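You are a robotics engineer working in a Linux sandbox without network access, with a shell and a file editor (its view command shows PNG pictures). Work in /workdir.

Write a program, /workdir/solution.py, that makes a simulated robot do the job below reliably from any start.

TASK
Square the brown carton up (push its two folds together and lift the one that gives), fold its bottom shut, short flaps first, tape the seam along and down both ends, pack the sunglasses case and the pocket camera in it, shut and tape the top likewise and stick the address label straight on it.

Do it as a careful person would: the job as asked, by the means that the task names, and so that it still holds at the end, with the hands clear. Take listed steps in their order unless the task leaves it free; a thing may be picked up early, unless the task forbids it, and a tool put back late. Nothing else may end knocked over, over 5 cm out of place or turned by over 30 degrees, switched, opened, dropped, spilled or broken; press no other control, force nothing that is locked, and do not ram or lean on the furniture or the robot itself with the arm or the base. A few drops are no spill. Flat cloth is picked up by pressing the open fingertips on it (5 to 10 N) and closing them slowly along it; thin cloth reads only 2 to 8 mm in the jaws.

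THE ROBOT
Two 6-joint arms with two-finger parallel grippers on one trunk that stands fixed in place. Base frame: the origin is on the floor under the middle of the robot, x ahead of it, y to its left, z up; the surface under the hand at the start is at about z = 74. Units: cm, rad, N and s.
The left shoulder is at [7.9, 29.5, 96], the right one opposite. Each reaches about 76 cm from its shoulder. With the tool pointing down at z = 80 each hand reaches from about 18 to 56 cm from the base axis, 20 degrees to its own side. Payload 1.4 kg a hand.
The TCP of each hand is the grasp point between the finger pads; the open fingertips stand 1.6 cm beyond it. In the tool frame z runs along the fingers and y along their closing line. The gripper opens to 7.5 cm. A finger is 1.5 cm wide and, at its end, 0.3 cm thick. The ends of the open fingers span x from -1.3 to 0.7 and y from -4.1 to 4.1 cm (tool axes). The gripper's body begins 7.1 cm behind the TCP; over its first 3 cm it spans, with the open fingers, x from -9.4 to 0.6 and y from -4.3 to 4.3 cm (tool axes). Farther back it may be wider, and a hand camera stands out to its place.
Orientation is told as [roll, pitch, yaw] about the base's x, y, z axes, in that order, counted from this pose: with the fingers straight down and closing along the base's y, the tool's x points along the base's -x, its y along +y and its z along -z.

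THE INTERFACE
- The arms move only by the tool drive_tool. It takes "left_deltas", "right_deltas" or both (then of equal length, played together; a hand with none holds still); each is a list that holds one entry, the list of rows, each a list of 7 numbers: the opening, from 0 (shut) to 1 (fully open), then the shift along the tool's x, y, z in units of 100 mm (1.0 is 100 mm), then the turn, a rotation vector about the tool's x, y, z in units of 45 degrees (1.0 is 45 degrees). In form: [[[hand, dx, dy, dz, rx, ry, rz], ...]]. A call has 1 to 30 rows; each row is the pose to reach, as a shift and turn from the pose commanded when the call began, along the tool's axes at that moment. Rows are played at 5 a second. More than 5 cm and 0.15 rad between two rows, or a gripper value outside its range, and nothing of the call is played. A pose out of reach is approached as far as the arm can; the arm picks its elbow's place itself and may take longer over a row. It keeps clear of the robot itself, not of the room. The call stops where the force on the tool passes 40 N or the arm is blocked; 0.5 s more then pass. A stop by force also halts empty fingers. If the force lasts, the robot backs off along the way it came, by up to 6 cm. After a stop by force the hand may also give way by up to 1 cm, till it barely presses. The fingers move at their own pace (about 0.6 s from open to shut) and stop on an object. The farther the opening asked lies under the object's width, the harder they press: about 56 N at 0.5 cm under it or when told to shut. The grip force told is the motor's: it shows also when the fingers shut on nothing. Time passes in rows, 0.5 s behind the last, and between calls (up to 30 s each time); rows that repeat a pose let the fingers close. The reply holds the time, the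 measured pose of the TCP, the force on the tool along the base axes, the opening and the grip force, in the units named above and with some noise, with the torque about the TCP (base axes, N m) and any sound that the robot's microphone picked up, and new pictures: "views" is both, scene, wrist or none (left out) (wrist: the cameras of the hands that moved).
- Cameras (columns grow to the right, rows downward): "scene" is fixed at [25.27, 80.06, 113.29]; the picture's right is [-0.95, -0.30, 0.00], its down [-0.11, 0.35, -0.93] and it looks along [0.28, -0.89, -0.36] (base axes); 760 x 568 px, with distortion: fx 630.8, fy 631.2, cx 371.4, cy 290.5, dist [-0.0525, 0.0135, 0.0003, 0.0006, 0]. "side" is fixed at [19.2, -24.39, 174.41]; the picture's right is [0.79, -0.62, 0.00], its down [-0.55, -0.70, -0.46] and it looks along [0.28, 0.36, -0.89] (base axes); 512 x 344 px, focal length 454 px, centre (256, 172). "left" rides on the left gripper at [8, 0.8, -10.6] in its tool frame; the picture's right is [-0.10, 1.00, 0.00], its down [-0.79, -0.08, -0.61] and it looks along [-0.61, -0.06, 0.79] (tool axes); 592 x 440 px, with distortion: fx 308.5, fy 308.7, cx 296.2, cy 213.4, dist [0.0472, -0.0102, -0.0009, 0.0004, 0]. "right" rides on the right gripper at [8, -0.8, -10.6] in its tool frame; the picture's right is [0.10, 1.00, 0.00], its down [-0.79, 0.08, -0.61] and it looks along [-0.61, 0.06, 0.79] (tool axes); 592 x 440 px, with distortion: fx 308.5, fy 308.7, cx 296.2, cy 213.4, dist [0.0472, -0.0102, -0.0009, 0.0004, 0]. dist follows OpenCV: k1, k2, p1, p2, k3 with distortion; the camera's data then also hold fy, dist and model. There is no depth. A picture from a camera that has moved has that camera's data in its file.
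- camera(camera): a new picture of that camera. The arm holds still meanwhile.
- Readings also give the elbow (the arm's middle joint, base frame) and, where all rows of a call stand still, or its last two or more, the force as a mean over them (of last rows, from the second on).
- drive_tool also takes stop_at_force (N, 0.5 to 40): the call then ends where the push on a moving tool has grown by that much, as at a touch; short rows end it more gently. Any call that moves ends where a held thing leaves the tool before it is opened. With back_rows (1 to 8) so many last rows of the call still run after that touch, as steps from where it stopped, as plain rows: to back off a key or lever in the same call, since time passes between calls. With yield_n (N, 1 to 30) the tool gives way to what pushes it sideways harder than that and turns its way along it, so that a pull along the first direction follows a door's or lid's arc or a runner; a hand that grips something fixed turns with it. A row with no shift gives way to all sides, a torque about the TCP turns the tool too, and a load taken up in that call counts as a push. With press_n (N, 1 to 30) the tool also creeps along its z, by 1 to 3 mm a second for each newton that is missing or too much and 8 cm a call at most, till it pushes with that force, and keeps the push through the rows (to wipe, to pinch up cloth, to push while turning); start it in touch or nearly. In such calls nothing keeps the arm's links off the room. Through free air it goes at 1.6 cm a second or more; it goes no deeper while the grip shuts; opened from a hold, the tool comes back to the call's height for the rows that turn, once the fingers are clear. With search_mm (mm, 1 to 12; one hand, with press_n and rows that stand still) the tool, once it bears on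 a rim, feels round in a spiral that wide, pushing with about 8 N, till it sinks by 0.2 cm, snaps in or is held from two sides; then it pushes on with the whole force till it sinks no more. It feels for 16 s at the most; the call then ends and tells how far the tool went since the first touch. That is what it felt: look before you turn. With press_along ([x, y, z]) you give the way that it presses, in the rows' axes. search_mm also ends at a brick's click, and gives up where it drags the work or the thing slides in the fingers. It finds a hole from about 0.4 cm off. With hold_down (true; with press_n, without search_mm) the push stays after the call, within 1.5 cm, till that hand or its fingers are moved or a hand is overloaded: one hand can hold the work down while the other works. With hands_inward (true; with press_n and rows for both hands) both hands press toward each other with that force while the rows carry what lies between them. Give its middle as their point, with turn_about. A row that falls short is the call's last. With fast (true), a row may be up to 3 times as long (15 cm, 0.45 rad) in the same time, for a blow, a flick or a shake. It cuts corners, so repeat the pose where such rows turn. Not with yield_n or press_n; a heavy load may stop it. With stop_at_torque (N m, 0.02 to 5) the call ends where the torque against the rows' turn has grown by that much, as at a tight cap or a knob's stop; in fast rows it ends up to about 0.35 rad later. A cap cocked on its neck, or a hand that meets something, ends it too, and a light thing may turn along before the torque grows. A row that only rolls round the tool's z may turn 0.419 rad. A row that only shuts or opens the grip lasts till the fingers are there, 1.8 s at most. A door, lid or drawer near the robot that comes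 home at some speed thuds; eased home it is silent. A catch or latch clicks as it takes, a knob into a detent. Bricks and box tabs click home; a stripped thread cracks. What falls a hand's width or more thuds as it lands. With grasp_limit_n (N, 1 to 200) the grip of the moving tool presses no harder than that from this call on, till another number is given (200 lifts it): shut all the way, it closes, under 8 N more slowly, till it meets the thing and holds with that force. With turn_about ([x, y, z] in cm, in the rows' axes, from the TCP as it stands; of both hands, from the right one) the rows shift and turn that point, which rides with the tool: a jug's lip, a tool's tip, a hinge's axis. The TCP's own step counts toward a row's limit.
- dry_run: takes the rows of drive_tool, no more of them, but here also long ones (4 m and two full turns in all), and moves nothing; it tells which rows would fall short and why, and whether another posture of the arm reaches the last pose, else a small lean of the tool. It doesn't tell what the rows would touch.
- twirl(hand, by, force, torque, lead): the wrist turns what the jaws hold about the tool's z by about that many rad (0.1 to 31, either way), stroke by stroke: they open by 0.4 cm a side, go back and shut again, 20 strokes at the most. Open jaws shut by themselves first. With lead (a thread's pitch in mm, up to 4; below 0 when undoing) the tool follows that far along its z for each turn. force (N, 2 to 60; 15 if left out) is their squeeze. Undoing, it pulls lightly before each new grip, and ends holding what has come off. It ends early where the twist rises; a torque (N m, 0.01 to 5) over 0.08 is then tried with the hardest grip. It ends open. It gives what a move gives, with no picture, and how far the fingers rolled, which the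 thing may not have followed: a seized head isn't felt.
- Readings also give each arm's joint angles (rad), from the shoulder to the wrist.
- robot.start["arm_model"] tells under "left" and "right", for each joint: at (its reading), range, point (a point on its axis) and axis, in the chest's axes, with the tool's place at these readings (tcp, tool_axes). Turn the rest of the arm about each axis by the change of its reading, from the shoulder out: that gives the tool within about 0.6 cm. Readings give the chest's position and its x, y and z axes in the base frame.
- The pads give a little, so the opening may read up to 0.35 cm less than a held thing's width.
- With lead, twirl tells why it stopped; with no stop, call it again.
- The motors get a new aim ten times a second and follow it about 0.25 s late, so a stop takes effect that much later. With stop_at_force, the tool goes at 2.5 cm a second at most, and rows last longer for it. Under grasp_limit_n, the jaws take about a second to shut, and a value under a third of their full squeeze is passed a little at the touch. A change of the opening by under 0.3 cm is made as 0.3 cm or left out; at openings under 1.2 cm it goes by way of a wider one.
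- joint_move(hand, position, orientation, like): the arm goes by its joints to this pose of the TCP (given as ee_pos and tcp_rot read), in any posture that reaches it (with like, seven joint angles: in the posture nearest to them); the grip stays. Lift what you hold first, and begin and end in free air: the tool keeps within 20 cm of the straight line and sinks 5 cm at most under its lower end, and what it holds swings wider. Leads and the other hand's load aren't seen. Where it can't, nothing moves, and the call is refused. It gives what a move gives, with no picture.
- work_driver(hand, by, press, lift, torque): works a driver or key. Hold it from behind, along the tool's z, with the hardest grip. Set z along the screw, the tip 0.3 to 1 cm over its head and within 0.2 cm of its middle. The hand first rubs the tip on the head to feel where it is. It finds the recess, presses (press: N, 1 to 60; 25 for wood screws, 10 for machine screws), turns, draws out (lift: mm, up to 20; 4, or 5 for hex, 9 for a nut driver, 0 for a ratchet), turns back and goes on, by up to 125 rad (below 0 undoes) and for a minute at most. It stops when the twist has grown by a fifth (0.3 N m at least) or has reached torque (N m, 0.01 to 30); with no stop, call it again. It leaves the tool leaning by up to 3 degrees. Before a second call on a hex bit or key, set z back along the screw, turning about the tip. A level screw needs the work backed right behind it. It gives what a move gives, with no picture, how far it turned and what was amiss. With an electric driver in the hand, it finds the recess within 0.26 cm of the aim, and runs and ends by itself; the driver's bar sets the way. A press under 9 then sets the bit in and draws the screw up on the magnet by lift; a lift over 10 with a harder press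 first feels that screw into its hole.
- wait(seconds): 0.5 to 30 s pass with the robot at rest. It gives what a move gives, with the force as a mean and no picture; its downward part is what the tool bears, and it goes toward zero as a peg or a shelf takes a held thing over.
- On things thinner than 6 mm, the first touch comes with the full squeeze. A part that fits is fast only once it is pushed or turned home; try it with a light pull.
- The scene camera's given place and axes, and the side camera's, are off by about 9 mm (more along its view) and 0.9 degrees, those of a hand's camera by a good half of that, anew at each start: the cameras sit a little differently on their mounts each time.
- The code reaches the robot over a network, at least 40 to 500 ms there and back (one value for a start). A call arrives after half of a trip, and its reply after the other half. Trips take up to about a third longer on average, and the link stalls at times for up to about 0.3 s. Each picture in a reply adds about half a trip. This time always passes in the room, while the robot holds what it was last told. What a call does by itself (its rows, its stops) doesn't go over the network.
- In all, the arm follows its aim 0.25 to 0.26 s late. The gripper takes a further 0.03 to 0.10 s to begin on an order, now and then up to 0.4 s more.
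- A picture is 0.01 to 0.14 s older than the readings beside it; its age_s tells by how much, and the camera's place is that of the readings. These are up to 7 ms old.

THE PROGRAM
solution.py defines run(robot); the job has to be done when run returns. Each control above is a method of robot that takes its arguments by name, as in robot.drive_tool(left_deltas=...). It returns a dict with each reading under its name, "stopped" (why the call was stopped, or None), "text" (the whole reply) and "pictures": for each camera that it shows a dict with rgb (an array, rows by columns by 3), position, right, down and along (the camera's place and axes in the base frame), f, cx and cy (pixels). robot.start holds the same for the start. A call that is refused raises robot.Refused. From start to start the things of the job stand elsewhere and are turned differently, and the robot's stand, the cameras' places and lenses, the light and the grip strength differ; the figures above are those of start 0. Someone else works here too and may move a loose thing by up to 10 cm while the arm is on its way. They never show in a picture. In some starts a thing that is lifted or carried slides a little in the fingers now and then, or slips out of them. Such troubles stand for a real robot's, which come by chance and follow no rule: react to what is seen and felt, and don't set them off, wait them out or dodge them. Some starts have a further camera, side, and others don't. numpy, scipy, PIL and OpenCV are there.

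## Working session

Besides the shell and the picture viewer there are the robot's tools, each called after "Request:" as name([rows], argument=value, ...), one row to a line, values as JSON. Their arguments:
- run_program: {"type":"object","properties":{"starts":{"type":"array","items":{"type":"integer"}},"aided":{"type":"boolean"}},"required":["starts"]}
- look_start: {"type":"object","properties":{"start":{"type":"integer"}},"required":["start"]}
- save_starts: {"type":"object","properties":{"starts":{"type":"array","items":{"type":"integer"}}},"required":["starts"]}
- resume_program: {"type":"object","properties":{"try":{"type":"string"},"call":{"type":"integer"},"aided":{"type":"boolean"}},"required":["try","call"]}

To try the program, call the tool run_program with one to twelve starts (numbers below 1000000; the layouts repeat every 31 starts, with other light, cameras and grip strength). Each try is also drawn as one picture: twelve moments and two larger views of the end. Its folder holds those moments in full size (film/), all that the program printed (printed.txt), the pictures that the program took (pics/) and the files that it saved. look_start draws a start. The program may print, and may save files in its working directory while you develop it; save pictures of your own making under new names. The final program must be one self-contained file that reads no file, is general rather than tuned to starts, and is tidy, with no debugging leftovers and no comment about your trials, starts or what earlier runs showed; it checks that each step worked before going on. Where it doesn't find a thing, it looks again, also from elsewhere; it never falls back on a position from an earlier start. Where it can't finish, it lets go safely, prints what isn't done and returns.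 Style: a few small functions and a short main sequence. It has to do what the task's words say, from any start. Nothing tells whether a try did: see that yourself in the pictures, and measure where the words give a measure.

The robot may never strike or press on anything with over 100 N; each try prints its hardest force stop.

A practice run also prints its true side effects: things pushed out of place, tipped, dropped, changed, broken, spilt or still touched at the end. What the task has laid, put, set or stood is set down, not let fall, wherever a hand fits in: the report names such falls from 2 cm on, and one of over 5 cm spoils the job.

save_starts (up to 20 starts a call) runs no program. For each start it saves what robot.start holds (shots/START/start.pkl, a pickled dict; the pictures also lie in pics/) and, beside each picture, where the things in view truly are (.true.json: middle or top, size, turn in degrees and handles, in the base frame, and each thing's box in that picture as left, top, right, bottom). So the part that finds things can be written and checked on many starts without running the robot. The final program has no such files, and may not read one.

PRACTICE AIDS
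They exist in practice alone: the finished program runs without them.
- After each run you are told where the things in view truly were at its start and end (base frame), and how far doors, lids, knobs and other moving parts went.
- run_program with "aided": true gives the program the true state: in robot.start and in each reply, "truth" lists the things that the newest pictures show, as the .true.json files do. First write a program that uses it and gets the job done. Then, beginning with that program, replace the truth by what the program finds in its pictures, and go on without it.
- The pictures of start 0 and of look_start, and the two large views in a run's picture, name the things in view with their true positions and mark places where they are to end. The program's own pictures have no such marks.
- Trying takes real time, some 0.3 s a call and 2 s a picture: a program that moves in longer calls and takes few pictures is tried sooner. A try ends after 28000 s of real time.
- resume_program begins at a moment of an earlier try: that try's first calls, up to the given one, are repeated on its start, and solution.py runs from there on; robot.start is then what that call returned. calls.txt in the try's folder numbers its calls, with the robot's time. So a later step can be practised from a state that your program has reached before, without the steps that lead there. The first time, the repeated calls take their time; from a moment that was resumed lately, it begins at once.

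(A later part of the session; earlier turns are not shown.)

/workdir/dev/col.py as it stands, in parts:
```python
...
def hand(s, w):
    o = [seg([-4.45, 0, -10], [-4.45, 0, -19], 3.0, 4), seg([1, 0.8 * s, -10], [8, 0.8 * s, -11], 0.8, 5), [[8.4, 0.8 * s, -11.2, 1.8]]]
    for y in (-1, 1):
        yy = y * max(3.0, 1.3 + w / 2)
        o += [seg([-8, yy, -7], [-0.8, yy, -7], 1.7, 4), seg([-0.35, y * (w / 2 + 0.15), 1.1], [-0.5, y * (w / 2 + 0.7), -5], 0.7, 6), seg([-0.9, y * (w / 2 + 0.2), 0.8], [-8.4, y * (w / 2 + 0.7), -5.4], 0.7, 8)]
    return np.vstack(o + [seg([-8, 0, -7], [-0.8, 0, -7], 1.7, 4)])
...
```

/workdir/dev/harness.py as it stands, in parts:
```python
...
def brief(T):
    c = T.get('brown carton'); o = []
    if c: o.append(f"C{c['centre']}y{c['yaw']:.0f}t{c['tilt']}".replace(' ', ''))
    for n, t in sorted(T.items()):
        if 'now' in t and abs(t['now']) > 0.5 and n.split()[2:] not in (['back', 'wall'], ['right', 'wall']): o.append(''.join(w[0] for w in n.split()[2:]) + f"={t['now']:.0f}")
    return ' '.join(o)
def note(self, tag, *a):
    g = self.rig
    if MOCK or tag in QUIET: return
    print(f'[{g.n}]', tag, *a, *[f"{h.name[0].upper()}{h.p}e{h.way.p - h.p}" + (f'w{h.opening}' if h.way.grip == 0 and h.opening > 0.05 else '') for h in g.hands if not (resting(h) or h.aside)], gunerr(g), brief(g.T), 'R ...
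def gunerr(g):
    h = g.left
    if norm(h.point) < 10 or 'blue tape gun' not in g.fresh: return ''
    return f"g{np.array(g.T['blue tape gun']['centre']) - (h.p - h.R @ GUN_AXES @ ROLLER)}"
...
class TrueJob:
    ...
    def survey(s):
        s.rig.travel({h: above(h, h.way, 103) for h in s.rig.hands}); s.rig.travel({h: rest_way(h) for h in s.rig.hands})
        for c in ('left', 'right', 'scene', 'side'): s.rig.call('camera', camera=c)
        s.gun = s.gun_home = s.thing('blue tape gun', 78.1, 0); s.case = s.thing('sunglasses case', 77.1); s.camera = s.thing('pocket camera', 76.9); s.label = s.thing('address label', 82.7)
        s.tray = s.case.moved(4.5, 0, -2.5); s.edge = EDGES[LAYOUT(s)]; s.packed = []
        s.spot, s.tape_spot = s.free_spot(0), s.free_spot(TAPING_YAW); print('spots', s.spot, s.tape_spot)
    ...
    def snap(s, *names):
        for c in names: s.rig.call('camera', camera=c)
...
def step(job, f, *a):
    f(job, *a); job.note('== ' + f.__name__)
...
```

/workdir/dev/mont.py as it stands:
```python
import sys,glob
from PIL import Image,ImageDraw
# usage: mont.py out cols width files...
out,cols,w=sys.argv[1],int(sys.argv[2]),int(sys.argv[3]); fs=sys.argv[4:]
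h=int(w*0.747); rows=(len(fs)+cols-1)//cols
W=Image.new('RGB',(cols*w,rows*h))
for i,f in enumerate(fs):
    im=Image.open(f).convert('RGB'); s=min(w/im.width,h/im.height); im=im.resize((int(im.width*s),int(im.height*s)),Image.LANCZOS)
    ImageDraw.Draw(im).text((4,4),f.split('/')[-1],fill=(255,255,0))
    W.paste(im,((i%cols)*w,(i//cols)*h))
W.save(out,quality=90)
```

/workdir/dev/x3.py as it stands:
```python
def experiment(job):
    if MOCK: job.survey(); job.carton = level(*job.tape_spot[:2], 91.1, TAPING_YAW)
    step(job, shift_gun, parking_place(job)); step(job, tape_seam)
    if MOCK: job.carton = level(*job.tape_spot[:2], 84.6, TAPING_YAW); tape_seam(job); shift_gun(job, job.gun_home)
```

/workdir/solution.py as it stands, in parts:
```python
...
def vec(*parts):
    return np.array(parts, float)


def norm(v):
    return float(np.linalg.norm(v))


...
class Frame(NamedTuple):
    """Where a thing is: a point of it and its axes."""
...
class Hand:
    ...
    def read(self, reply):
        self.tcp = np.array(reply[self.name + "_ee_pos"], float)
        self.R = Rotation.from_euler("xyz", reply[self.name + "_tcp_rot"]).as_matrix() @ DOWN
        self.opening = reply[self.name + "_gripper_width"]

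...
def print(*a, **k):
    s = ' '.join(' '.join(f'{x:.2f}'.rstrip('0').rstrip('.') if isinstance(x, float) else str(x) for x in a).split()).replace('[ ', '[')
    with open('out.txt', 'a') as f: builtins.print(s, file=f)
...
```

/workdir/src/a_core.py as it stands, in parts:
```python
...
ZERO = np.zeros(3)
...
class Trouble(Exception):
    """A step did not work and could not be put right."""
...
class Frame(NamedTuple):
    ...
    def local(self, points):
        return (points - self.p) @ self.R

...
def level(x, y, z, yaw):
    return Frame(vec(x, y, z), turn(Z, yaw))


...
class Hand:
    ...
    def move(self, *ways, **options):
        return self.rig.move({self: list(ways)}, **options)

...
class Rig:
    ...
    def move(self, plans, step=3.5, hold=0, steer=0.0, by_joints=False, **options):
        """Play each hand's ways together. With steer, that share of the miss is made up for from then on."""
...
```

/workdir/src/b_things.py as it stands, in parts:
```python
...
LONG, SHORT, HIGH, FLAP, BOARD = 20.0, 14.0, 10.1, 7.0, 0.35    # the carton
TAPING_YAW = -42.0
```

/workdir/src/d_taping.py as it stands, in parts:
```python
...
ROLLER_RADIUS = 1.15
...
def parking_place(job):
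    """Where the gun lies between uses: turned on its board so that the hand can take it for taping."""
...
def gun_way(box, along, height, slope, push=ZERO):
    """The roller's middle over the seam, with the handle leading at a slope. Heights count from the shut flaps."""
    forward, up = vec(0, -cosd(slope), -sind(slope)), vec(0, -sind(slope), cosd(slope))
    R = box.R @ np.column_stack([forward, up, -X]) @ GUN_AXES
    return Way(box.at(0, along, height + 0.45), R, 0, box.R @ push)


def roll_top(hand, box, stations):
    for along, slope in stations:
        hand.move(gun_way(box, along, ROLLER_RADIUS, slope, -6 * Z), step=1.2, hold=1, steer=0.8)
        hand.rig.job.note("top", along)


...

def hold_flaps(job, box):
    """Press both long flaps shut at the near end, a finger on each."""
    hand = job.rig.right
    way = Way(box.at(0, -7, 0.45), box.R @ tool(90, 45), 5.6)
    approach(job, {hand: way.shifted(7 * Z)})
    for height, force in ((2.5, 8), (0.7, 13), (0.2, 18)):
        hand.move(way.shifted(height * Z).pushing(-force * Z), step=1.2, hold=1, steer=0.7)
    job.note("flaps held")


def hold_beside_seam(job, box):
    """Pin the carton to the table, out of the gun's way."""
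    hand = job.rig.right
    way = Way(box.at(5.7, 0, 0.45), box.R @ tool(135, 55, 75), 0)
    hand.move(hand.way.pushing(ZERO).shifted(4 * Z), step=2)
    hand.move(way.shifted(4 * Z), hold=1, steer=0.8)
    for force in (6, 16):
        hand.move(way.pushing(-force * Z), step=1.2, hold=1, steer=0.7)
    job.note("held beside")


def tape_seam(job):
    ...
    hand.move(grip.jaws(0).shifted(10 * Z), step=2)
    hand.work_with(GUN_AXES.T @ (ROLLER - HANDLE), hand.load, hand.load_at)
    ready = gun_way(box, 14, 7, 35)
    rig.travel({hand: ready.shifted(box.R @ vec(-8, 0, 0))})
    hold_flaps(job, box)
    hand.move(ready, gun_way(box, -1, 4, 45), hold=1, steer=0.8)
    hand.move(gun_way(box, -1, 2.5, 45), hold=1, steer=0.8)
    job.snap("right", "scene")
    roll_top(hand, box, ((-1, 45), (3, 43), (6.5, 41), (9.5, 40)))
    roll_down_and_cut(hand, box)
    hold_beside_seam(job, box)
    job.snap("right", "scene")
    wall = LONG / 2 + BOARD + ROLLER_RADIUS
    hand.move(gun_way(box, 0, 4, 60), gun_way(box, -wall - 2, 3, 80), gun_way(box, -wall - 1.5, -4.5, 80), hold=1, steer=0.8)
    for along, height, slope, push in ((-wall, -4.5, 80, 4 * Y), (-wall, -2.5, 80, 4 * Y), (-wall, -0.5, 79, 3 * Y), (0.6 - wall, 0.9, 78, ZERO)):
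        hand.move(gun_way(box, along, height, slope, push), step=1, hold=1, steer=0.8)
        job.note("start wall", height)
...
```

```bash
cd /workdir && python3 - <<'E'
s=open('dev/mock').read()
i=s.index("                        s.low(h[0]+'.room'"); j=s.index('\n',i)
s=s[:i]+"""                        N=B[np.linalg.norm(B[:,:3]-s.c[h][0],axis=1)<26]
                        s.low(h[0]+'.table',(B[:,2]-B[:,3]).min()-74,0.5); s.low(h[0]+'.deck',M['clearance'](N,[M['DECK']]),0.5)
                        s.low(h[0]+'.leaflet',M['clearance'](N,[(Frame(vec(max(62,s.S['c'][0]+17)+6.3,s.S['c'][1]-7,87),M['turn'](M['Y'],25)),vec(0.3,24,15))]),0.5)"""+s[j:]
s=s.replace("for n in ([int(a) for a in sys.argv[1:]] or range(31)):\n    m=Mock(n); M['run'](m)\n    for k,v in m.worst.items(): W.setdefault(k,[]).append((v[0],n,v[1]))\nprint('calls',m.calls,'seconds',m.rows/5)",
"""def one(n):
    m=Mock(n); M['run'](m); return n,m.worst,m.calls,m.rows
import multiprocessing as mp
for n,w,calls,rows in mp.Pool(os.cpu_count()).map(one,[int(a) for a in sys.argv[1:]] or range(31)):
    for k,v in w.items(): W.setdefault(k,[]).append((v[0],n,v[1]))
print('calls',calls,'seconds',rows/5)""")
open('dev/mock','w').write(s)
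E
nproc; sed -i 's/tool(135, 55, 75)/tool(135, 55, -75)/' src/d_taping.py; dev/mk x3.py 040 110 && time dev/mock; grep -n "" solution.py | sed -n '671p;716,717p;742p;749p;646p' | cut -c1-150
```

```text
2
calls 150 seconds 282.0
grip_gun l.things 31 0:-1.5@638 1:-1.5@638 2:-1.5@638 3:-1.5@638 4:-1.5@638
shift_gun l.leaflet 21 0:-2.0@671 28:-1.9@671 11:-1.6@671 4:-1.5@671 12:-1.5@671
tape_seam arms 27 26:0.7@742 0:0.8@742 3:0.8@742 5:0.8@742 6:0.8@742
tape_seam r.things 4 17:-1.4@749 0:-1.3@749 18:-0.9@749 13:-0.7@749
release_gun l.leaflet 21 28:-1.7@646 16:-1.6@646 27:-1.5@646 4:-1.4@646 7:-1.4@646
release_gun l.table 20 6:-0.1@646 15:-0.1@646 20:-0.1@646 25:-0.1@646 2:0.0@646
hold_beside_seam r.deck 15 1:-0.8@716 2:-0.8@716 15:-0.8@716 22:-0.8@716 24:-0.8@716
hold_beside_seam r.reach 1 8:0.1@717
tape_seam r.reach 1 8:0.1@749
646:    hand.settle(grip.jaws(0).shifted(0.8 * Z))
671:    hand.move(*(handle_grip(place, lean).jaws(0).shifted(1.2 * Z) for place in (gun, goal)), step=2)
716:    hand.move(hand.way.pushing(ZERO).shifted(4 * Z), step=2)
717:    hand.move(way.shifted(4 * Z), hold=1, steer=0.8)
742:    hand.move(gun_way(box, 0, 4, 60), gun_way(box, -wall - 2, 3, 80), gun_way(box, -wall - 1.5, -4.5, 80), hold=1, steer=0.8)
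749:    rig.right.move(rig.right.way.pushing(ZERO).shifted(4 * Z), step=2)
real	0m29.655s
user	0m56.168s
sys	0m0.541s
```

```bash
cd /workdir && sed -i "s/if h=='left' and H.load>3:/if h=='left' and np.linalg.norm(H.point)>10:/" dev/mock && dev/mock 15
```

```text
calls 150 seconds 280.6
grip_gun l.things 1 15:-1.5@638
hold_beside_seam r.deck 1 15:-0.8@716
tape_seam arms 1 15:0.9@742
```

Request:
resume_program(try="040_start15", call=110, aided=true)

```text
start 15: the program ran to its end; ended at 353 s after 81 calls; force stops 2, the hardest at 40 N; side effects: none; picture: runs/041_start15/film.png
truly, at the start (base frame, cm): brown carton middle [42.8, 9.9, 74.2], turned -93.0 degrees; sunglasses case middle [49.8, -32.9, 77.1], turned -105.0 degrees; brown carton inside top [38.3, 10.2, 81.3], turned -93.0 degrees; pocket camera middle [41.8, -30.8, 76.9], turned -105.0 degrees; address label middle [61.2, -35.8, 82.7], turned -105.0 degrees; brown carton left bottom flap middle [34.7, 13.3, 74.8], turned to 0.0 degrees (shut 90.0, open 0.0); brown carton front bottom flap middle [34.1, 10.4, 74.2], turned to 0.0 degrees (shut 90.0, open 0.0); brown carton left wall middle [42.9, 12.9, 74.8], turned to 2.0 degrees (shut 90.0, open 0.0); brown carton back bottom flap middle [33.5, -3.6, 75.1], turned to 0.0 degrees (shut 90.0, open 0.0); brown carton back wall middle [42.1, -4.0, 75.1], turned to 178.0 degrees (shut 90.0, open 0.0); brown carton right bottom flap middle [33.7, -6.6, 74.4], turned to -0.0 degrees (shut 90.0, open 0.0); brown carton left top flap middle [51.2, 12.5, 74.8], turned to 0.0 degrees (shut 90.0, open 0.0); brown carton right wall middle [41.9, -7.1, 74.4], turned to 2.0 degrees (shut 90.0, open 0.0); brown carton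 front top flap middle [51.4, 9.5, 74.2], turned to 0.0 degrees (shut 90.0, open 0.0); brown carton back top flap middle [50.7, -4.5, 75.1], turned to 0.0 degrees (shut 90.0, open 0.0); blue tape gun middle [45.5, 31.2, 78.1], turned 4.0 degrees
truly, at the end (base frame, cm): brown carton middle [38.5, 8.8, 86.1], turned -167.0 degrees; sunglasses case middle [49.8, -32.9, 77.1], turned -105.0 degrees; brown carton inside top [40.2, 1.8, 90.6], turned -167.0 degrees; pocket camera middle [41.8, -30.8, 76.9], turned -105.0 degrees; address label middle [61.2, -35.8, 82.7], turned -105.0 degrees; brown carton right bottom flap middle [33.8, 0.3, 90.8], turned to 90.0 degrees (shut 90.0, open 0.0); brown carton front bottom flap middle [39.4, 5.3, 91.2], turned to 90.3 degrees (shut 90.0, open 0.0); brown carton right wall middle [30.4, -0.5, 86.1], turned to 90.5 degrees (shut 90.0, open 0.0); brown carton back bottom flap middle [41.2, -1.7, 91.2], turned to 90.3 degrees (shut 90.0, open 0.0); brown carton back wall middle [42.0, -5.2, 86.1], turned to 89.5 degrees (shut 90.0, open 0.0); brown carton left bottom flap middle [46.7, 3.3, 90.8], turned to 90.0 degrees (shut 90.0, open 0.0); brown carton right top flap middle [30.4, -0.5, 77.9], turned to 0.0 degrees (shut 90.0, open 0.0); brown carton front top flap middle [38.5, 8.8, 77.5], turned to -0.6 degrees (shut 90.0, open 0.0); brown carton left wall middle [50.2, 4.2, 86.1], turned to 90.5 degrees (shut 90.0, open 0.0); brown carton back top flap middle [42.0, -5.2, 77.5], turned to -1.4 degrees (shut 90.0, open 0.0); blue tape gun middle [39.8, 35.1, 78.1], turned -53.0 degrees
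truly, parts that move: brown carton left bottom flap turns from 90 (shut) to 0 (open) degrees: 0 at the start, 0 to 146 on the way, 90 at the end; brown carton front bottom flap turns from 90 (shut) to 0 (open) degrees: 0 at the start, -0.1 to 90.4 on the way, 90.3 at the end; brown carton left wall turns from 90 (shut) to 0 (open) degrees: 2 at the start, 2 to 135 on the way, 90.5 at the end; brown carton back bottom flap turns from 90 (shut) to 0 (open) degrees: 0 at the start, -10 to 90.4 on the way, 90.3 at the end; brown carton back wall turns from 90 (shut) to 0 (open) degrees: 178 at the start, 45 to 178 on the way, 89.5 at the end; brown carton right bottom flap turns from 90 (shut) to 0 (open) degrees: -0 at the start, -0 to 90.4 on the way, 90 at the end; brown carton left top flap turns from 90 (shut) to 0 (open) degrees: 0 at the start, 0 to 0 on the way, -0 at the end; brown carton right wall turns from 90 (shut) to 0 (open) degrees: 2 at the start, 2 to 135 on the way, 90.5 at the end
```

```bash
cd /workdir && dev/o; ls runs/041_start15/pics
```

```text
/workdir/runs/041_start15
[114] gun gripped L[39.8 29. 75.6]e[0.1 0.1 0.1]w2.19 C[30.6,6.4,86.1]y-137t90 bbf=50 fbf=52 ftf=1 lbf=87 lw=91
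[119] gun released L[35.2 38.4 82.1]e[0.5 0.2 0.6] C[30.6,6.4,86.1]y-137t90 bbf=50 fbf=52 ftf=1 lbf=87 lw=91
[121] == shift_gun C[30.6,6.4,86.1]y-137t90 bbf=50 fbf=52 ftf=1 lbf=87 lw=91
[125] gun gripped L[34.9 38.6 75.8]e[0.2 0.2 -0.1]w2.19 C[30.6,6.4,86.1]y-137t90 bbf=50 fbf=52 ftf=1 lbf=87 lw=91
[132] flaps held L[40.3 16.5 98.8]e[0.1 0.1 -0.2]w2.19 R[29.7 -4.7 91.4]e[0.7 1.1 0.4] g[-0.5 -0.2 0.4] C[31.0,6.1,86.1]y-137t90 bbf=90 btf=4 fbf=90 ftf=-2 lbf=90 lw=90
[137] top -1 L[34.8 1. 92. ]e[-0. -0.5 0.7]w2.19 R[29.7 -4.7 91.3]e[0.7 1.1 0.5] g[-0.6 -0.5 0.3] C[31.0,6.1,86.1]y-137t90 bbf=90 btf=4 fbf=90 ftf=-3 lbf=90 lw=91 rbf=90 RIP
[138] top 3 L[37. 3. 91.9]e[0.8 0.2 0.8]w2.19 R[29.8 -4.7 91.3]e[0.7 1.1 0.5] g[-0.6 -0.4 0.3] C[31.0,6.1,86.1]y-137t90 bbf=90 btf=4 fbf=90 ftf=-3 lbf=90 lw=91 rbf=90 RIP
[139] top 6.5 L[40. 5.6 91.9]e[0.3 0. 0.8]w2.19 R[29.8 -4.7 91.3]e[0.7 1.1 0.5] g[-0.5 -0.5 0.4] C[31.0,6.1,86.1]y-137t90 bbf=90 btf=4 fbf=90 ftf=-3 lbf=90 lw=91 rbf=90 RIP
[140] top 9.5 L[42.5 7.6 91.9]e[-0. 0.1 0.9]w2.19 R[29.8 -4.7 91.3]e[0.7 1.1 0.5] g[-0.6 -0.4 0.4] C[31.0,6.1,86.1]y-137t90 bbf=90 btf=4 fbf=90 ftf=-3 lbf=90 lw=91 rbf=90 RIP
[141] wall 0.7 L[44.2 8.7 91.7]e[-0.6 -0.1 0.6]w2.19 R[29.8 -4.7 91.3]e[0.7 1.1 0.5] g[-0.5 -0.4 0.3] C[31.0,6.1,86.1]y-137t90 bbf=90 btf=4 fbf=90 ftf=-3 lbf=90 lw=91 rbf=90
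[142] wall -0.8 L[41.6 8.1 92. ]e[2.4 0.9 -1.2]w2.19 R[29.8 -4.7 91.3]e[0.6 1.1 0.5] g[-0.4 -0.3 0.3] C[31.0,6.1,86.1]y-137t90 bbf=90 btf=4 fbf=90 ftf=-3 lbf=90 lw=91 rbf=90
[143] wall -2.5 L[41.1 7. 91.8]e[2.9 2. -2.7]w2.19 R[29.8 -4.7 91.3]e[0.6 1.1 0.5] g[-0.4 -0.2 0.4] C[31.0,6.1,86.1]y-137t90 bbf=90 btf=4 fbf=90 ftf=-3 lbf=90 lw=91 rbf=90 RIP
[144] wall -4.5 L[40.8 6.1 91.4]e[3.2 3. -4.3]w2.19 R[29.8 -4.7 91.3]e[0.6 1.1 0.5] g[-0.4 -0. 0.7] C[31.1,6.1,86.1]y-137t90 bbf=90 btf=4 fbf=90 ftf=-3 lbf=90 lw=91 rbf=90 RIP
[145] cut 40 L[40.1 5.1 91.4]e[3.9 3.9 -4.3]w2.19 R[29.8 -4.7 91.3]e[0.6 1.1 0.5] g[-0.5 -0.1 0.6] C[31.1,6.1,86.1]y-137t90 bbf=90 btf=4 fbf=90 ftf=-3 lbf=90 lw=91 rbf=90
[146] cut 48 L[39.9 4.5 91.4]e[4.1 4.5 -4.3]w2.19 R[29.8 -4.7 91.3]e[0.6 1.1 0.5] g[-0.5 -0.1 0.6] C[31.1,6.1,86.1]y-137t90 bbf=90 btf=4 fbf=90 ftf=-3 lbf=90 lw=91 rbf=90 RIP
[147] cut 54 L[40. 4.3 91.5]e[4. 4.7 -4.4]w2.19 R[29.8 -4.7 91.3]e[0.6 1.2 0.5] g[-0.5 -0.2 0.7] C[31.1,6.1,86.1]y-137t90 bbf=90 btf=4 fbf=90 ftf=-3 lbf=90 lw=91 rbf=90
[148] cut 60 L[40.1 4.1 91.7]e[3.9 4.9 -4.6]w2.19 R[29.8 -4.7 91.3]e[0.6 1.2 0.5] g[-0.7 -0.3 0.6] C[31.1,6.1,86.1]y-137t90 bbf=90 btf=4 fbf=90 ftf=-3 lbf=90 lw=91 rbf=90
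[149] cut 66 L[40.5 4.1 91.9]e[3.5 4.9 -4.8]w2.19 R[29.8 -4.7 91.3]e[0.6 1.2 0.5] g[-0.8 -0.4 0.6] C[31.1,6.1,86.1]y-137t90 bbf=90 btf=4 fbf=90 ftf=-3 lbf=90 lw=91 rbf=90
[154] held beside L[44.8 12.1 92.9]e[1. -1.4 2.7]w2.19 R[39.2 -3.1 90.9]e[0.2 0.1 0.7] g[-0.4 -0.3 0.3] C[31.5,7.2,86.1]y-137t90 bbf=90 fbf=90 ftf=-1 lbf=90 lw=91 rbf=90
[157] heard snap
[158] start wall -4.5 L[28.4 -4.7 85.9]e[-1.3 -1.9 1.2]w2.19 R[39.2 -3.1 90.9]e[0.2 0.1 0.7] g[-0.8 -0.6 -0.3] C[31.5,7.2,86.1]y-137t90 bbf=90 fbf=90 ftf=-1 lbf=90 lw=91 rbf=90
[159] start wall -2.5 L[28.6 -4.9 88.4]e[-1.5 -1.7 0.7]w2.19 R[39.2 -3.1 90.9]e[0.2 0.1 0.7] g[-0.8 -0.5 -0.3] C[31.5,7.2,86.1]y-137t90 bbf=90 fbf=90 ftf=-1 lbf=90 lw=91 rbf=90
[160] start wall -0.5 L[28.8 -5.1 91. ]e[-1.7 -1.5 0.1]w2.19 R[39.2 -3.1 90.9]e[0.2 0.1 0.7] g[-0.8 -0.6 -0.3] C[31.5,7.2,86.1]y-137t90 bbf=90 fbf=90 ftf=-1 lbf=90 lw=91 rbf=90
[161] start wall 0.9 L[28.1 -6.3 93.1]e[-0.5 0.1 -0.6]w2.19 R[39.2 -3.1 90.9]e[0.2 0.1 0.7] g[-0.7 -0.5 -0.4] C[31.5,7.2,86.1]y-137t90 bbf=90 fbf=90 ftf=-1 lbf=90 lw=91 rbf=90
[164] top -9.3 L[26. -2.3 88.3]e[2.8 -2.9 4.5]w2.19 R[39.2 -3.1 90.9]e[0.2 0.1 0.7] g[-0.7 -0.5 -0.2] C[31.5,7.2,86.1]y-137t90 bbf=90 fbf=90 ftf=-1 lbf=90 lw=91 rbf=90
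[165] top -6 L[27.5 -3.8 88.5]e[3.6 0.9 4.3]w2.19 R[39.2 -3.1 90.9]e[0.2 0.1 0.7] g[-0.8 -0.5 -0.2] C[31.5,7.2,86.1]y-137t90 bbf=90 fbf=90 ftf=-1 lbf=90 lw=91 rbf=90
[166] top -2 L[29. -2.1 90.1]e[5. 1.9 2.7]w2.19 R[40.2 -2.8 91. ]e[-0.8 -0.2 0.6] g[-1. -0.6 0.1] C[34.1,8.3,86.1]y-145t90 bbf=90 fbf=90 ftf=-1 lbf=90 lw=90 rbf=90
[167] top 2 L[30.9 2.1 90.8]e[6.1 0.4 1.9]w2.19 R[41.5 -2.8 91.1]e[-2.1 -0.2 0.5] g[-0.9 -0.5 0.3] C[39.7,9.5,86.1]y-164t90 bbf=90 btf=-5 fbf=90 ftf=-1 lbf=90 lw=90 rbf=90
[168] top 6 L[42.4 5.9 92. ]e[-2.4 -0.6 0.8]w2.19 R[41.5 -2.8 91.1]e[-2.1 -0.2 0.5] g[-0.6 -0.4 0.4] C[39.7,9.5,86.1]y-164t90 bbf=90 btf=-5 fbf=90 ftf=-1 lbf=90 lw=90 rbf=90
[169] top 9.5 L[43.2 7.9 91.9]e[-0.7 -0.2 0.9]w2.19 R[41.5 -2.8 91.1]e[-2. -0.2 0.5] g[-0.5 -0.4 0.4] C[39.7,9.5,86.1]y-164t90 bbf=90 btf=-5 fbf=90 ftf=-1 lbf=90 lw=90 rbf=90
[170] wall 0.7 L[43.9 8.5 92.1]e[-0.3 0.2 0.2]w2.19 R[41.5 -2.8 91.1]e[-2. -0.2 0.5] g[-0.4 -0.3 0.3] C[39.7,9.5,86.1]y-164t90 bbf=90 btf=-5 fbf=90 ftf=-1 lbf=90 lw=90 rbf=90
[171] wall -0.8 L[41.6 8. 92. ]e[2.4 1. -1.2]w2.19 R[41.5 -2.8 91.1]e[-2. -0.2 0.5] g[-0.5 -0.3 0.3] C[39.7,9.5,86.1]y-164t90 bbf=90 btf=-5 fbf=90 ftf=-1 lbf=90 lw=90 rbf=90
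[172] wall -2.5 L[41. 7. 91.8]e[3. 2. -2.7]w2.19 R[41.5 -2.8 91.1]e[-2. -0.2 0.5] g[-0.3 -0. 0.4] C[39.7,9.5,86.1]y-164t90 bbf=90 btf=-5 fbf=90 ftf=-1 lbf=90 lw=90 rbf=90
[173] wall -4.5 L[40.5 5.9 91.5]e[3.4 3.1 -4.4]w2.19 R[41.5 -2.8 91.1]e[-2. -0.2 0.5] g[-0.3 -0. 0.5] C[39.7,9.5,86.1]y-164t90 bbf=90 btf=-5 fbf=90 ftf=-1 lbf=90 lw=90 rbf=90
[174] cut 40 L[39.8 4.9 91.4]e[4.1 4.1 -4.3]w2.19 R[41.5 -2.8 91.1]e[-2. -0.2 0.5] g[-0.4 -0. 0.6] C[39.7,9.5,86.1]y-164t90 bbf=90 btf=-5 fbf=90 ftf=-1 lbf=90 lw=90 rbf=90
[175] cut 48 L[39.8 4.3 91.4]e[4.2 4.8 -4.3]w2.19 R[41.5 -2.8 91.1]e[-2. -0.2 0.5] g[-0.5 -0.1 0.7] C[39.7,9.5,86.1]y-164t90 bbf=90 btf=-4 fbf=90 ftf=-1 lbf=90 lw=90 rbf=90
[176] cut 54 L[39.8 4.1 91.5]e[4.2 5. -4.4]w2.19 R[41.5 -2.8 91.1]e[-2. -0.2 0.5] g[-0.5 -0.1 0.6] C[39.7,9.5,86.1]y-164t90 bbf=90 btf=-4 fbf=90 ftf=-1 lbf=90 lw=90 rbf=90
[177] cut 60 L[39.8 4. 91.7]e[4.2 5.1 -4.6]w2.19 R[41.5 -2.8 91.1]e[-2. -0.2 0.5] g[-0.7 -0.2 0.6] C[39.7,9.5,86.1]y-164t90 bbf=90 btf=-4 fbf=90 ftf=-1 lbf=90 lw=90 rbf=90
[178] cut 66 L[40.8 3.9 91.9]e[3.2 5.1 -4.8]w2.19 R[41.5 -2.8 91.1]e[-2. -0.2 0.5] g[-0.8 -0.4 0.5] C[39.7,9.5,86.1]y-164t90 bbf=90 btf=-4 fbf=90 ftf=-1 lbf=90 lw=90 rbf=90
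[189] gun released L[34.7 38.8 82.1]e[0.4 0. 0.6] C[38.5,8.8,86.1]y-167t90 bbf=90 btf=-1 fbf=90 ftf=-1 lbf=90 lw=90 rbf=90
[191] == tape_seam C[38.5,8.8,86.1]y-167t90 bbf=90 btf=-1 fbf=90 ftf=-1 lbf=90 lw=90 rbf=90
170_right.json
170_right.png
171_scene.json
171_scene.png
192_right.json
192_right.png
193_scene.json
193_scene.png
199_right.json
199_right.png
200_scene.json
200_scene.png
```

View /workdir/runs/041_start15/film.png

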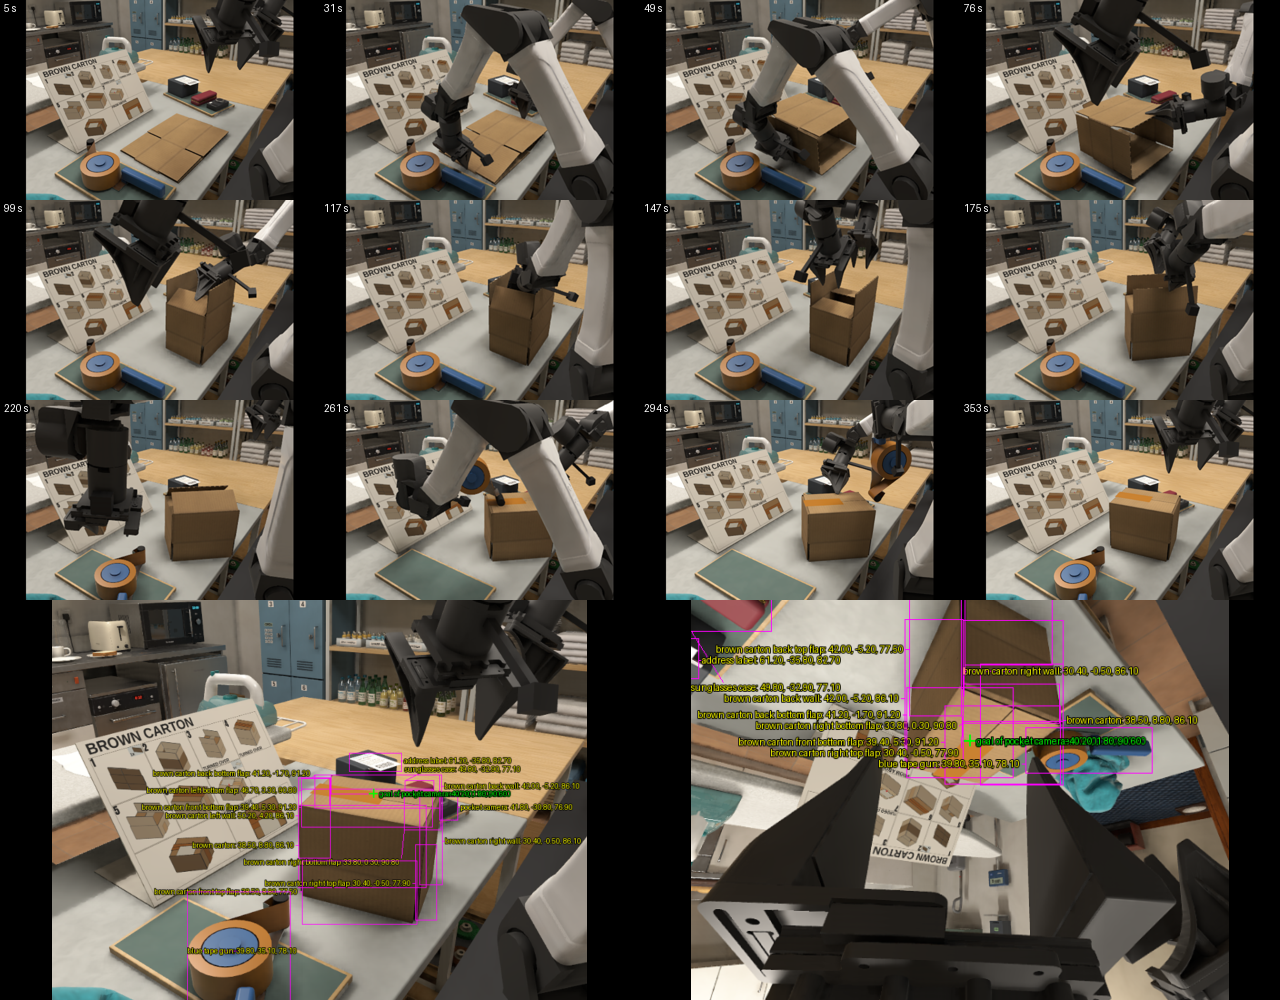

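```bash
cd /workdir && python3 - <<'E'
s=open('src/d_taping.py').read()
i=s.index('def roll_top'); j=s.index('def hold_flaps')
s=s[:i]+'''def roll(hand, box, along, height, slope, push=ZERO):
    """Move the roller, and tell how far along the seam and how high it has got."""
    hand.move(gun_way(box, along, height, slope, push), step=1.2, hold=1, steer=0.5)
    hand.rig.job.note("roll", along, height, slope, box.local(hand.p) - 0.45 * Z)
    return box.local(hand.p)[1:] - (0, 0.45)


def roll_up_wall(hand, box):
    """Start a strip on the near wall and carry it over the edge. Tells where on the top it has got to."""
    wall = -LONG / 2 - BOARD - ROLLER_RADIUS
    hand.move(gun_way(box, 0, 4, 60), gun_way(box, wall - 2.5, 3.5, 80), gun_way(box, wall - 2.5, -4.5, 80), hold=1, steer=0.8)
    for _ in range(2):
        wall, _ = roll(hand, box, wall, -4.5, 80, 4 * Y)
    for height, force in ((-2.5, 4), (-0.8, 3), (2, 0)):
        roll(hand, box, wall, height, 80, force * Y)
    roll(hand, box, wall + 2.2, 2, 77)
    return wall + 2.2


def roll_along_top(hand, box, start, slope):
    """Lay tape from a start until the roller drops over the far edge. Tells where that wall is."""
    _, top = roll(hand, box, start, ROLLER_RADIUS, slope, -6 * Z)
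    for along in np.linspace(start, 7, int((7 - start) / 3) + 2)[1:]:
        _, last = roll(hand, box, along, top, np.interp(along, (start, 7), (slope, 40)), -6 * Z)
    for along in range(8, 16):
        wall, height = roll(hand, box, along, top, 38, -6 * Z)
        if height < last - 0.6:
            return wall, last - ROLLER_RADIUS
    raise Trouble("the tape gun did not find the carton's far edge")


def roll_down_and_cut(hand, box, wall, top):
    roll(hand, box, wall + 0.3, top - 1.2, 33)
    for down in (1.5, 3, 4.8):
        wall, _ = roll(hand, box, wall, top - down, 30, -4 * Y)
    hand.rig.heard = ""
    for slope in (40, 48, 54, 60, 66):
        roll(hand, box, wall, top - 4.8, slope, -4 * Y)
        if "snap" in hand.rig.heard:
            break
    hand.move(gun_way(box, wall + 2.5, top - 4, 45), gun_way(box, wall + 2.5, 4, 45), step=2)


'''+s[j:]
i=s.index('    roll_top(hand, box, ((-1'); j=s.index('    rig.right.move(rig.right.way')
s=s[:i]+'''    roll_down_and_cut(hand, box, *roll_along_top(hand, box, -1, 45))
    hold_beside_seam(job, box)
    start = roll_up_wall(hand, box)
    job.snap("right", "scene")
    roll_down_and_cut(hand, box, *roll_along_top(hand, box, start, 75))
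'''+s[j:]
open('src/d_taping.py','w').write(s)
s=open('dev/harness.py').read()
s=s.replace("    print(f'[{g.n}]', tag, *a, *[","    if tag == 'roll': return print(f'[{g.n}]', *a, gunerr(g), brief(g.T).split()[0], 'RIP' * ('rip' in (g.last.get('heard') or '')))\n    print(f'[{g.n}]', tag, *a, *[")
open('dev/harness.py','w').write(s)
E
cat > dev/x3.py <<'E'
def experiment(job):
    if MOCK:
        job.survey(); job.carton = level(*job.tape_spot[:2], 91.1, TAPING_YAW); step(job, shift_gun, parking_place(job))
    step(job, tape_seam); job.snap('left', 'right', 'scene')
E
python3 - <<'E'
s=open('/workdir/src/d_taping.py').read()
s=s.replace("        if height < last - 0.6:","        if height < last - 0.6 or MOCK and along == 11:")
open('/workdir/src/d_taping.py','w').write(s)
E
dev/mk x3.py 041 121 && dev/mock 15
```

```text
calls 87 seconds 149.4
grip_gun l.things 1 15:-1.5@638
```

Request:
resume_program(try="041_start15", call=121, aided=true)

```text
start 15: the program ran to its end; ended at 358 s after 79 calls; force stops 0; side effects: none; picture: runs/042_start15/film.png
truly, at the start (base frame, cm): brown carton middle [42.8, 9.9, 74.2], turned -93.0 degrees; sunglasses case middle [49.8, -32.9, 77.1], turned -105.0 degrees; brown carton inside top [38.3, 10.2, 81.3], turned -93.0 degrees; pocket camera middle [41.8, -30.8, 76.9], turned -105.0 degrees; address label middle [61.2, -35.8, 82.7], turned -105.0 degrees; brown carton left bottom flap middle [34.7, 13.3, 74.8], turned to 0.0 degrees (shut 90.0, open 0.0); brown carton front bottom flap middle [34.1, 10.4, 74.2], turned to 0.0 degrees (shut 90.0, open 0.0); brown carton left wall middle [42.9, 12.9, 74.8], turned to 2.0 degrees (shut 90.0, open 0.0); brown carton back bottom flap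 middle [33.5, -3.6, 75.1], turned to 0.0 degrees (shut 90.0, open 0.0); brown carton back wall middle [42.1, -4.0, 75.1], turned to 178.0 degrees (shut 90.0, open 0.0); brown carton right bottom flap middle [33.7, -6.6, 74.4], turned to -0.0 degrees (shut 90.0, open 0.0); brown carton left top flap middle [51.2, 12.5, 74.8], turned to 0.0 degrees (shut 90.0, open 0.0); brown carton right wall middle [41.9, -7.1, 74.4], turned to 2.0 degrees (shut 90.0, open 0.0); brown carton front top flap middle [51.4, 9.5, 74.2], turned to 0.0 degrees (shut 90.0, open 0.0); brown carton back top flap middle [50.7, -4.5, 75.1], turned to 0.0 degrees (shut 90.0, open 0.0); blue tape gun middle [45.5, 31.2, 78.1], turned 4.0 degrees
truly, at the end (base frame, cm): brown carton middle [31.7, 6.9, 86.1], turned -137.0 degrees; sunglasses case middle [49.8, -32.9, 77.1], turned -105.0 degrees; brown carton inside top [36.6, 1.7, 90.6], turned -137.0 degrees; pocket camera middle [41.8, -30.8, 76.9], turned -105.0 degrees; address label middle [61.2, -35.8, 82.7], turned -105.0 degrees; brown carton right bottom flap middle [31.8, -2.8, 90.8], turned to 90.0 degrees (shut 90.0, open 0.0); brown carton front bottom flap middle [34.1, 4.3, 91.2], turned to 90.3 degrees (shut 90.0, open 0.0); brown carton right wall middle [29.2, -5.2, 86.1], turned to 90.5 degrees (shut 90.0, open 0.0); brown carton left bottom flap middle [41.5, 6.2, 90.8], turned to 90.0 degrees (shut 90.0, open 0.0); brown carton back bottom flap middle [39.2, -0.8, 91.2], turned to 90.3 degrees (shut 90.0, open 0.0); brown carton back wall middle [41.6, -3.5, 86.1], turned to 89.5 degrees (shut 90.0, open 0.0); brown carton left wall middle [44.1, 8.7, 86.1], turned to 90.5 degrees (shut 90.0, open 0.0); brown carton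 right top flap middle [29.2, -5.2, 77.9], turned to 0.0 degrees (shut 90.0, open 0.0); brown carton front top flap middle [31.7, 6.9, 77.5], turned to 0.8 degrees (shut 90.0, open 0.0); brown carton back top flap middle [41.6, -3.4, 77.5], turned to 0.7 degrees (shut 90.0, open 0.0); brown carton left top flap middle [44.1, 8.7, 77.9], turned to -0.0 degrees (shut 90.0, open 0.0)
truly, parts that move: brown carton left bottom flap turns from 90 (shut) to 0 (open) degrees: 0 at the start, 0 to 90.1 on the way, 90 at the end; brown carton front bottom flap turns from 90 (shut) to 0 (open) degrees: 0 at the start, 0 to 90.3 on the way, 90.3 at the end; brown carton left wall turns from 90 (shut) to 0 (open) degrees: 2 at the start, 2 to 90.7 on the way, 90.5 at the end; brown carton back bottom flap turns from 90 (shut) to 0 (open) degrees: 0 at the start, 0 to 90.4 on the way, 90.3 at the end; brown carton back wall turns from 90 (shut) to 0 (open) degrees: 178 at the start, 89.3 to 178 on the way, 89.5 at the end; brown carton right bottom flap turns from 90 (shut) to 0 (open) degrees: -0 at the start, -0 to 90.2 on the way, 90 at the end; brown carton left top flap turns from 90 (shut) to 0 (open) degrees: 0 at the start, 0 to 0 on the way, -0 at the end; brown carton right wall turns from 90 (shut) to 0 (open) degrees: 2 at the start, 2 to 90.7 on the way, 90.5 at the end
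```

```bash
cd /workdir && dev/o | cut -c1-170; ls runs/042_start15/pics | grep png
```

```text
/workdir/runs/042_start15
[125] gun gripped L[34.9 38.6 75.8]e[0.2 0.2 -0.1]w2.19 C[30.6,6.4,86.1]y-137t90 bbf=50 fbf=52 ftf=1 lbf=87 lw=91 rbf=87
[132] flaps held L[40.4 16.5 98.8]e[0. 0.1 -0.2]w2.19 R[29.6 -4.7 91.4]e[0.8 1.2 0.4] g[-0.4 -0.1 0.3] C[31.0,6.0,86.1]y-137t90 bbf=90 fbf=90 ftf=-3 lbf=90 lw=90 rbf=90
[137] -1 1.15 45 [-0.1 -0.6 0.5] g[-0.6 -0.4 0.3] C[31.0,6.0,86.1]y-137t90 RIP
[138] 1.67 0.5 43.33 [-0.3 0.8 0.4] g[-0.6 -0.4 0.3] C[31.0,6.0,86.1]y-137t90
[139] 4.33 0.5 41.67 [-0.3 3.7 0.3] g[-0.6 -0.4 0.4] C[31.0,6.0,86.1]y-137t90 RIP
[140] 7 0.5 40 [-0.1 6.8 0.3] g[-0.5 -0.4 0.4] C[31.0,6.0,86.1]y-137t90 RIP
[141] 8 0.5 38 [-0.1 7.8 0.3] g[-0.6 -0.4 0.4] C[31.0,6.0,86.1]y-137t90 RIP
[142] 9 0.5 38 [0. 8.9 0.3] g[-0.6 -0.4 0.4] C[31.0,6.0,86.1]y-137t90
[143] 10 0.5 38 [-0. 10.1 0.3] g[-0.6 -0.4 0.4] C[31.0,6.0,86.1]y-137t90 RIP
[144] 11 0.5 38 [0. 13.1 -2. ] g[-0.5 -0.4 0.3] C[31.1,6.0,86.1]y-137t90
[145] 13.36 -2.09 33 [0.3 13.3 -2.8] g[-0.5 -0.3 0.3] C[31.1,6.0,86.1]y-137t90
[146] 13.06 -2.39 30 [-0.2 12. -2.3] g[-0.3 -0.1 0.2] C[31.1,6.0,86.1]y-137t90
[147] 11.98 -3.89 30 [0. 11.9 -3.6] g[-0.2 0. 0.3] C[31.1,6.0,86.1]y-137t90 RIP
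[148] 11.91 -5.69 30 [0.1 11.9 -5.5] g[-0.3 0. 0.3] C[31.1,6.0,86.1]y-137t90 RIP
[149] 11.87 -5.69 40 [0.1 11.9 -6.1] g[-0.2 0. 0.2] C[31.1,6.0,86.1]y-137t90
[150] 11.87 -5.69 48 [0.2 11.9 -6. ] g[-0.3 -0.1 0.1] C[31.1,6.0,86.1]y-137t90
[151] heard snap
[151] 11.87 -5.69 54 [0.2 12.2 -5.8] g[-0.2 -0. 0.2] C[31.1,6.0,86.1]y-137t90
[156] held beside L[46.2 11. 95.1]e[-0.2 -0.1 0.5]w2.19 R[39.3 -3.1 90.9]e[0.2 0.1 0.7] g[-0.5 -0.3 0.1] C[31.6,7.2,86.1]y-137t90 bbf=90 fbf=90 ftf=1 lbf=90 lw=90 rbf=90
[158] -11.5 -4.5 80 [-0.3 -9.3 -5.1] g[-0.7 -0.5 -0.3] C[31.6,7.2,86.1]y-137t90 RIP
[159] -9.31 -4.5 80 [0.2 -9. -4.4] g[-0.8 -0.5 -0.2] C[31.6,7.2,86.1]y-137t90
[160] -9.05 -2.5 80 [-0.1 -9. -2.8] g[-0.8 -0.6 -0.2] C[31.6,7.2,86.1]y-137t90 RIP
[161] -9.05 -0.8 80 [0. -9. -0.9] g[-0.8 -0.6 -0.2] C[31.6,7.2,86.1]y-137t90
[162] -9.05 2 80 [0. -8.8 2.1] g[-0.6 -0.5 -0.4] C[31.6,7.2,86.1]y-137t90
[163] -6.85 2 77 [0.3 -6.7 2.5] g[-0.6 -0.5 -0.3] C[31.6,7.2,86.1]y-137t90
[166] -6.85 1.15 75 [-0.3 -6.7 0.9] g[-0.5 -0.5 0. ] C[31.6,7.2,86.1]y-137t90 RIP
[167] -4.08 0.93 68 [-0.4 -4.4 0.8] g[-0.6 -0.4 0.2] C[31.6,7.2,86.1]y-137t90 RIP
[168] -1.31 0.93 61 [-0.2 -1.6 0.6] g[-0.6 -0.5 0.2] C[31.6,7.2,86.1]y-137t90 RIP
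[169] 1.46 0.93 54 [-0.2 1.3 0.5] g[-0.5 -0.4 0.3] C[31.6,7.2,86.1]y-137t90 RIP
[170] 4.23 0.93 47 [-0.1 4. 0.4] g[-0.6 -0.5 0.3] C[31.6,7.2,86.1]y-137t90 RIP
[171] 7 0.93 40 [-0.1 7. 0.4] g[-0.6 -0.4 0.3] C[31.6,7.2,86.1]y-137t90 RIP
[172] 8 0.93 38 [-0. 8. 0.3] g[-0.5 -0.4 0.3] C[31.6,7.2,86.1]y-137t90 RIP
[173] 9 0.93 38 [0. 9. 0.3] g[-0.5 -0.4 0.4] C[31.6,7.2,86.1]y-137t90 RIP
[174] 10 0.93 38 [0. 10.1 0.3] g[-0.5 -0.4 0.3] C[31.6,7.2,86.1]y-137t90
[175] 11 0.93 38 [-0. 11. 0.3] g[-0.5 -0.4 0.3] C[31.6,7.2,86.1]y-137t90 RIP
[176] 12 0.93 38 [0. 12.1 0.3] g[-0.6 -0.4 0.4] C[31.6,7.2,86.1]y-137t90
[177] 13 0.93 38 [-0.3 14.4 -2.5] g[-0.4 -0.3 0.2] C[31.6,7.2,86.1]y-137t90
[178] 14.68 -2 33 [0.4 14.4 -2.3] g[-0.5 -0.3 0.2] C[31.6,7.2,86.1]y-137t90
[179] 14.38 -2.3 30 [-0.1 13.2 -2.2] g[-0.3 0. 0.2] C[31.6,7.2,86.1]y-137t90
[180] 13.24 -3.8 30 [0.1 13.1 -3.4] g[-0.2 0.1 0.3] C[31.6,7.2,86.1]y-137t90 RIP
[181] 13.12 -5.6 30 [0.2 13.1 -5.5] g[-0.2 0. 0.3] C[31.6,7.2,86.1]y-137t90 RIP
[182] 13.13 -5.6 40 [0.2 13.2 -6. ] g[-0.2 -0. 0.2] C[31.6,7.2,86.1]y-137t90
[183] 13.13 -5.6 48 [0.1 13.1 -5.8] g[-0.2 0. 0.2] C[31.5,7.2,86.1]y-136t90
[184] heard snap
[184] 13.13 -5.6 54 [0.1 13.4 -5.7] g[-0.2 -0. 0.1] C[31.5,7.2,86.1]y-136t90
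[195] gun released L[34.9 38.7 82.1]e[0.2 0.1 0.6] C[31.7,6.9,86.1]y-137t90 bbf=90 btf=1 fbf=90 ftf=1 lbf=90 lw=90 rbf=90
[197] == tape_seam C[31.7,6.9,86.1]y-137t90 bbf=90 btf=1 fbf=90 ftf=1 lbf=90 lw=90 rbf=90
171_right.png
172_scene.png
203_right.png
204_scene.png
240_left.png
241_right.png
242_scene.png
```

```bash
cd /workdir && python3 dev/mont.py tmp/m.jpg 3 520 runs/042_start15/pics/{171_right,172_scene,203_right,240_left,241_right,242_scene}.png
```

```text
(no output)
```

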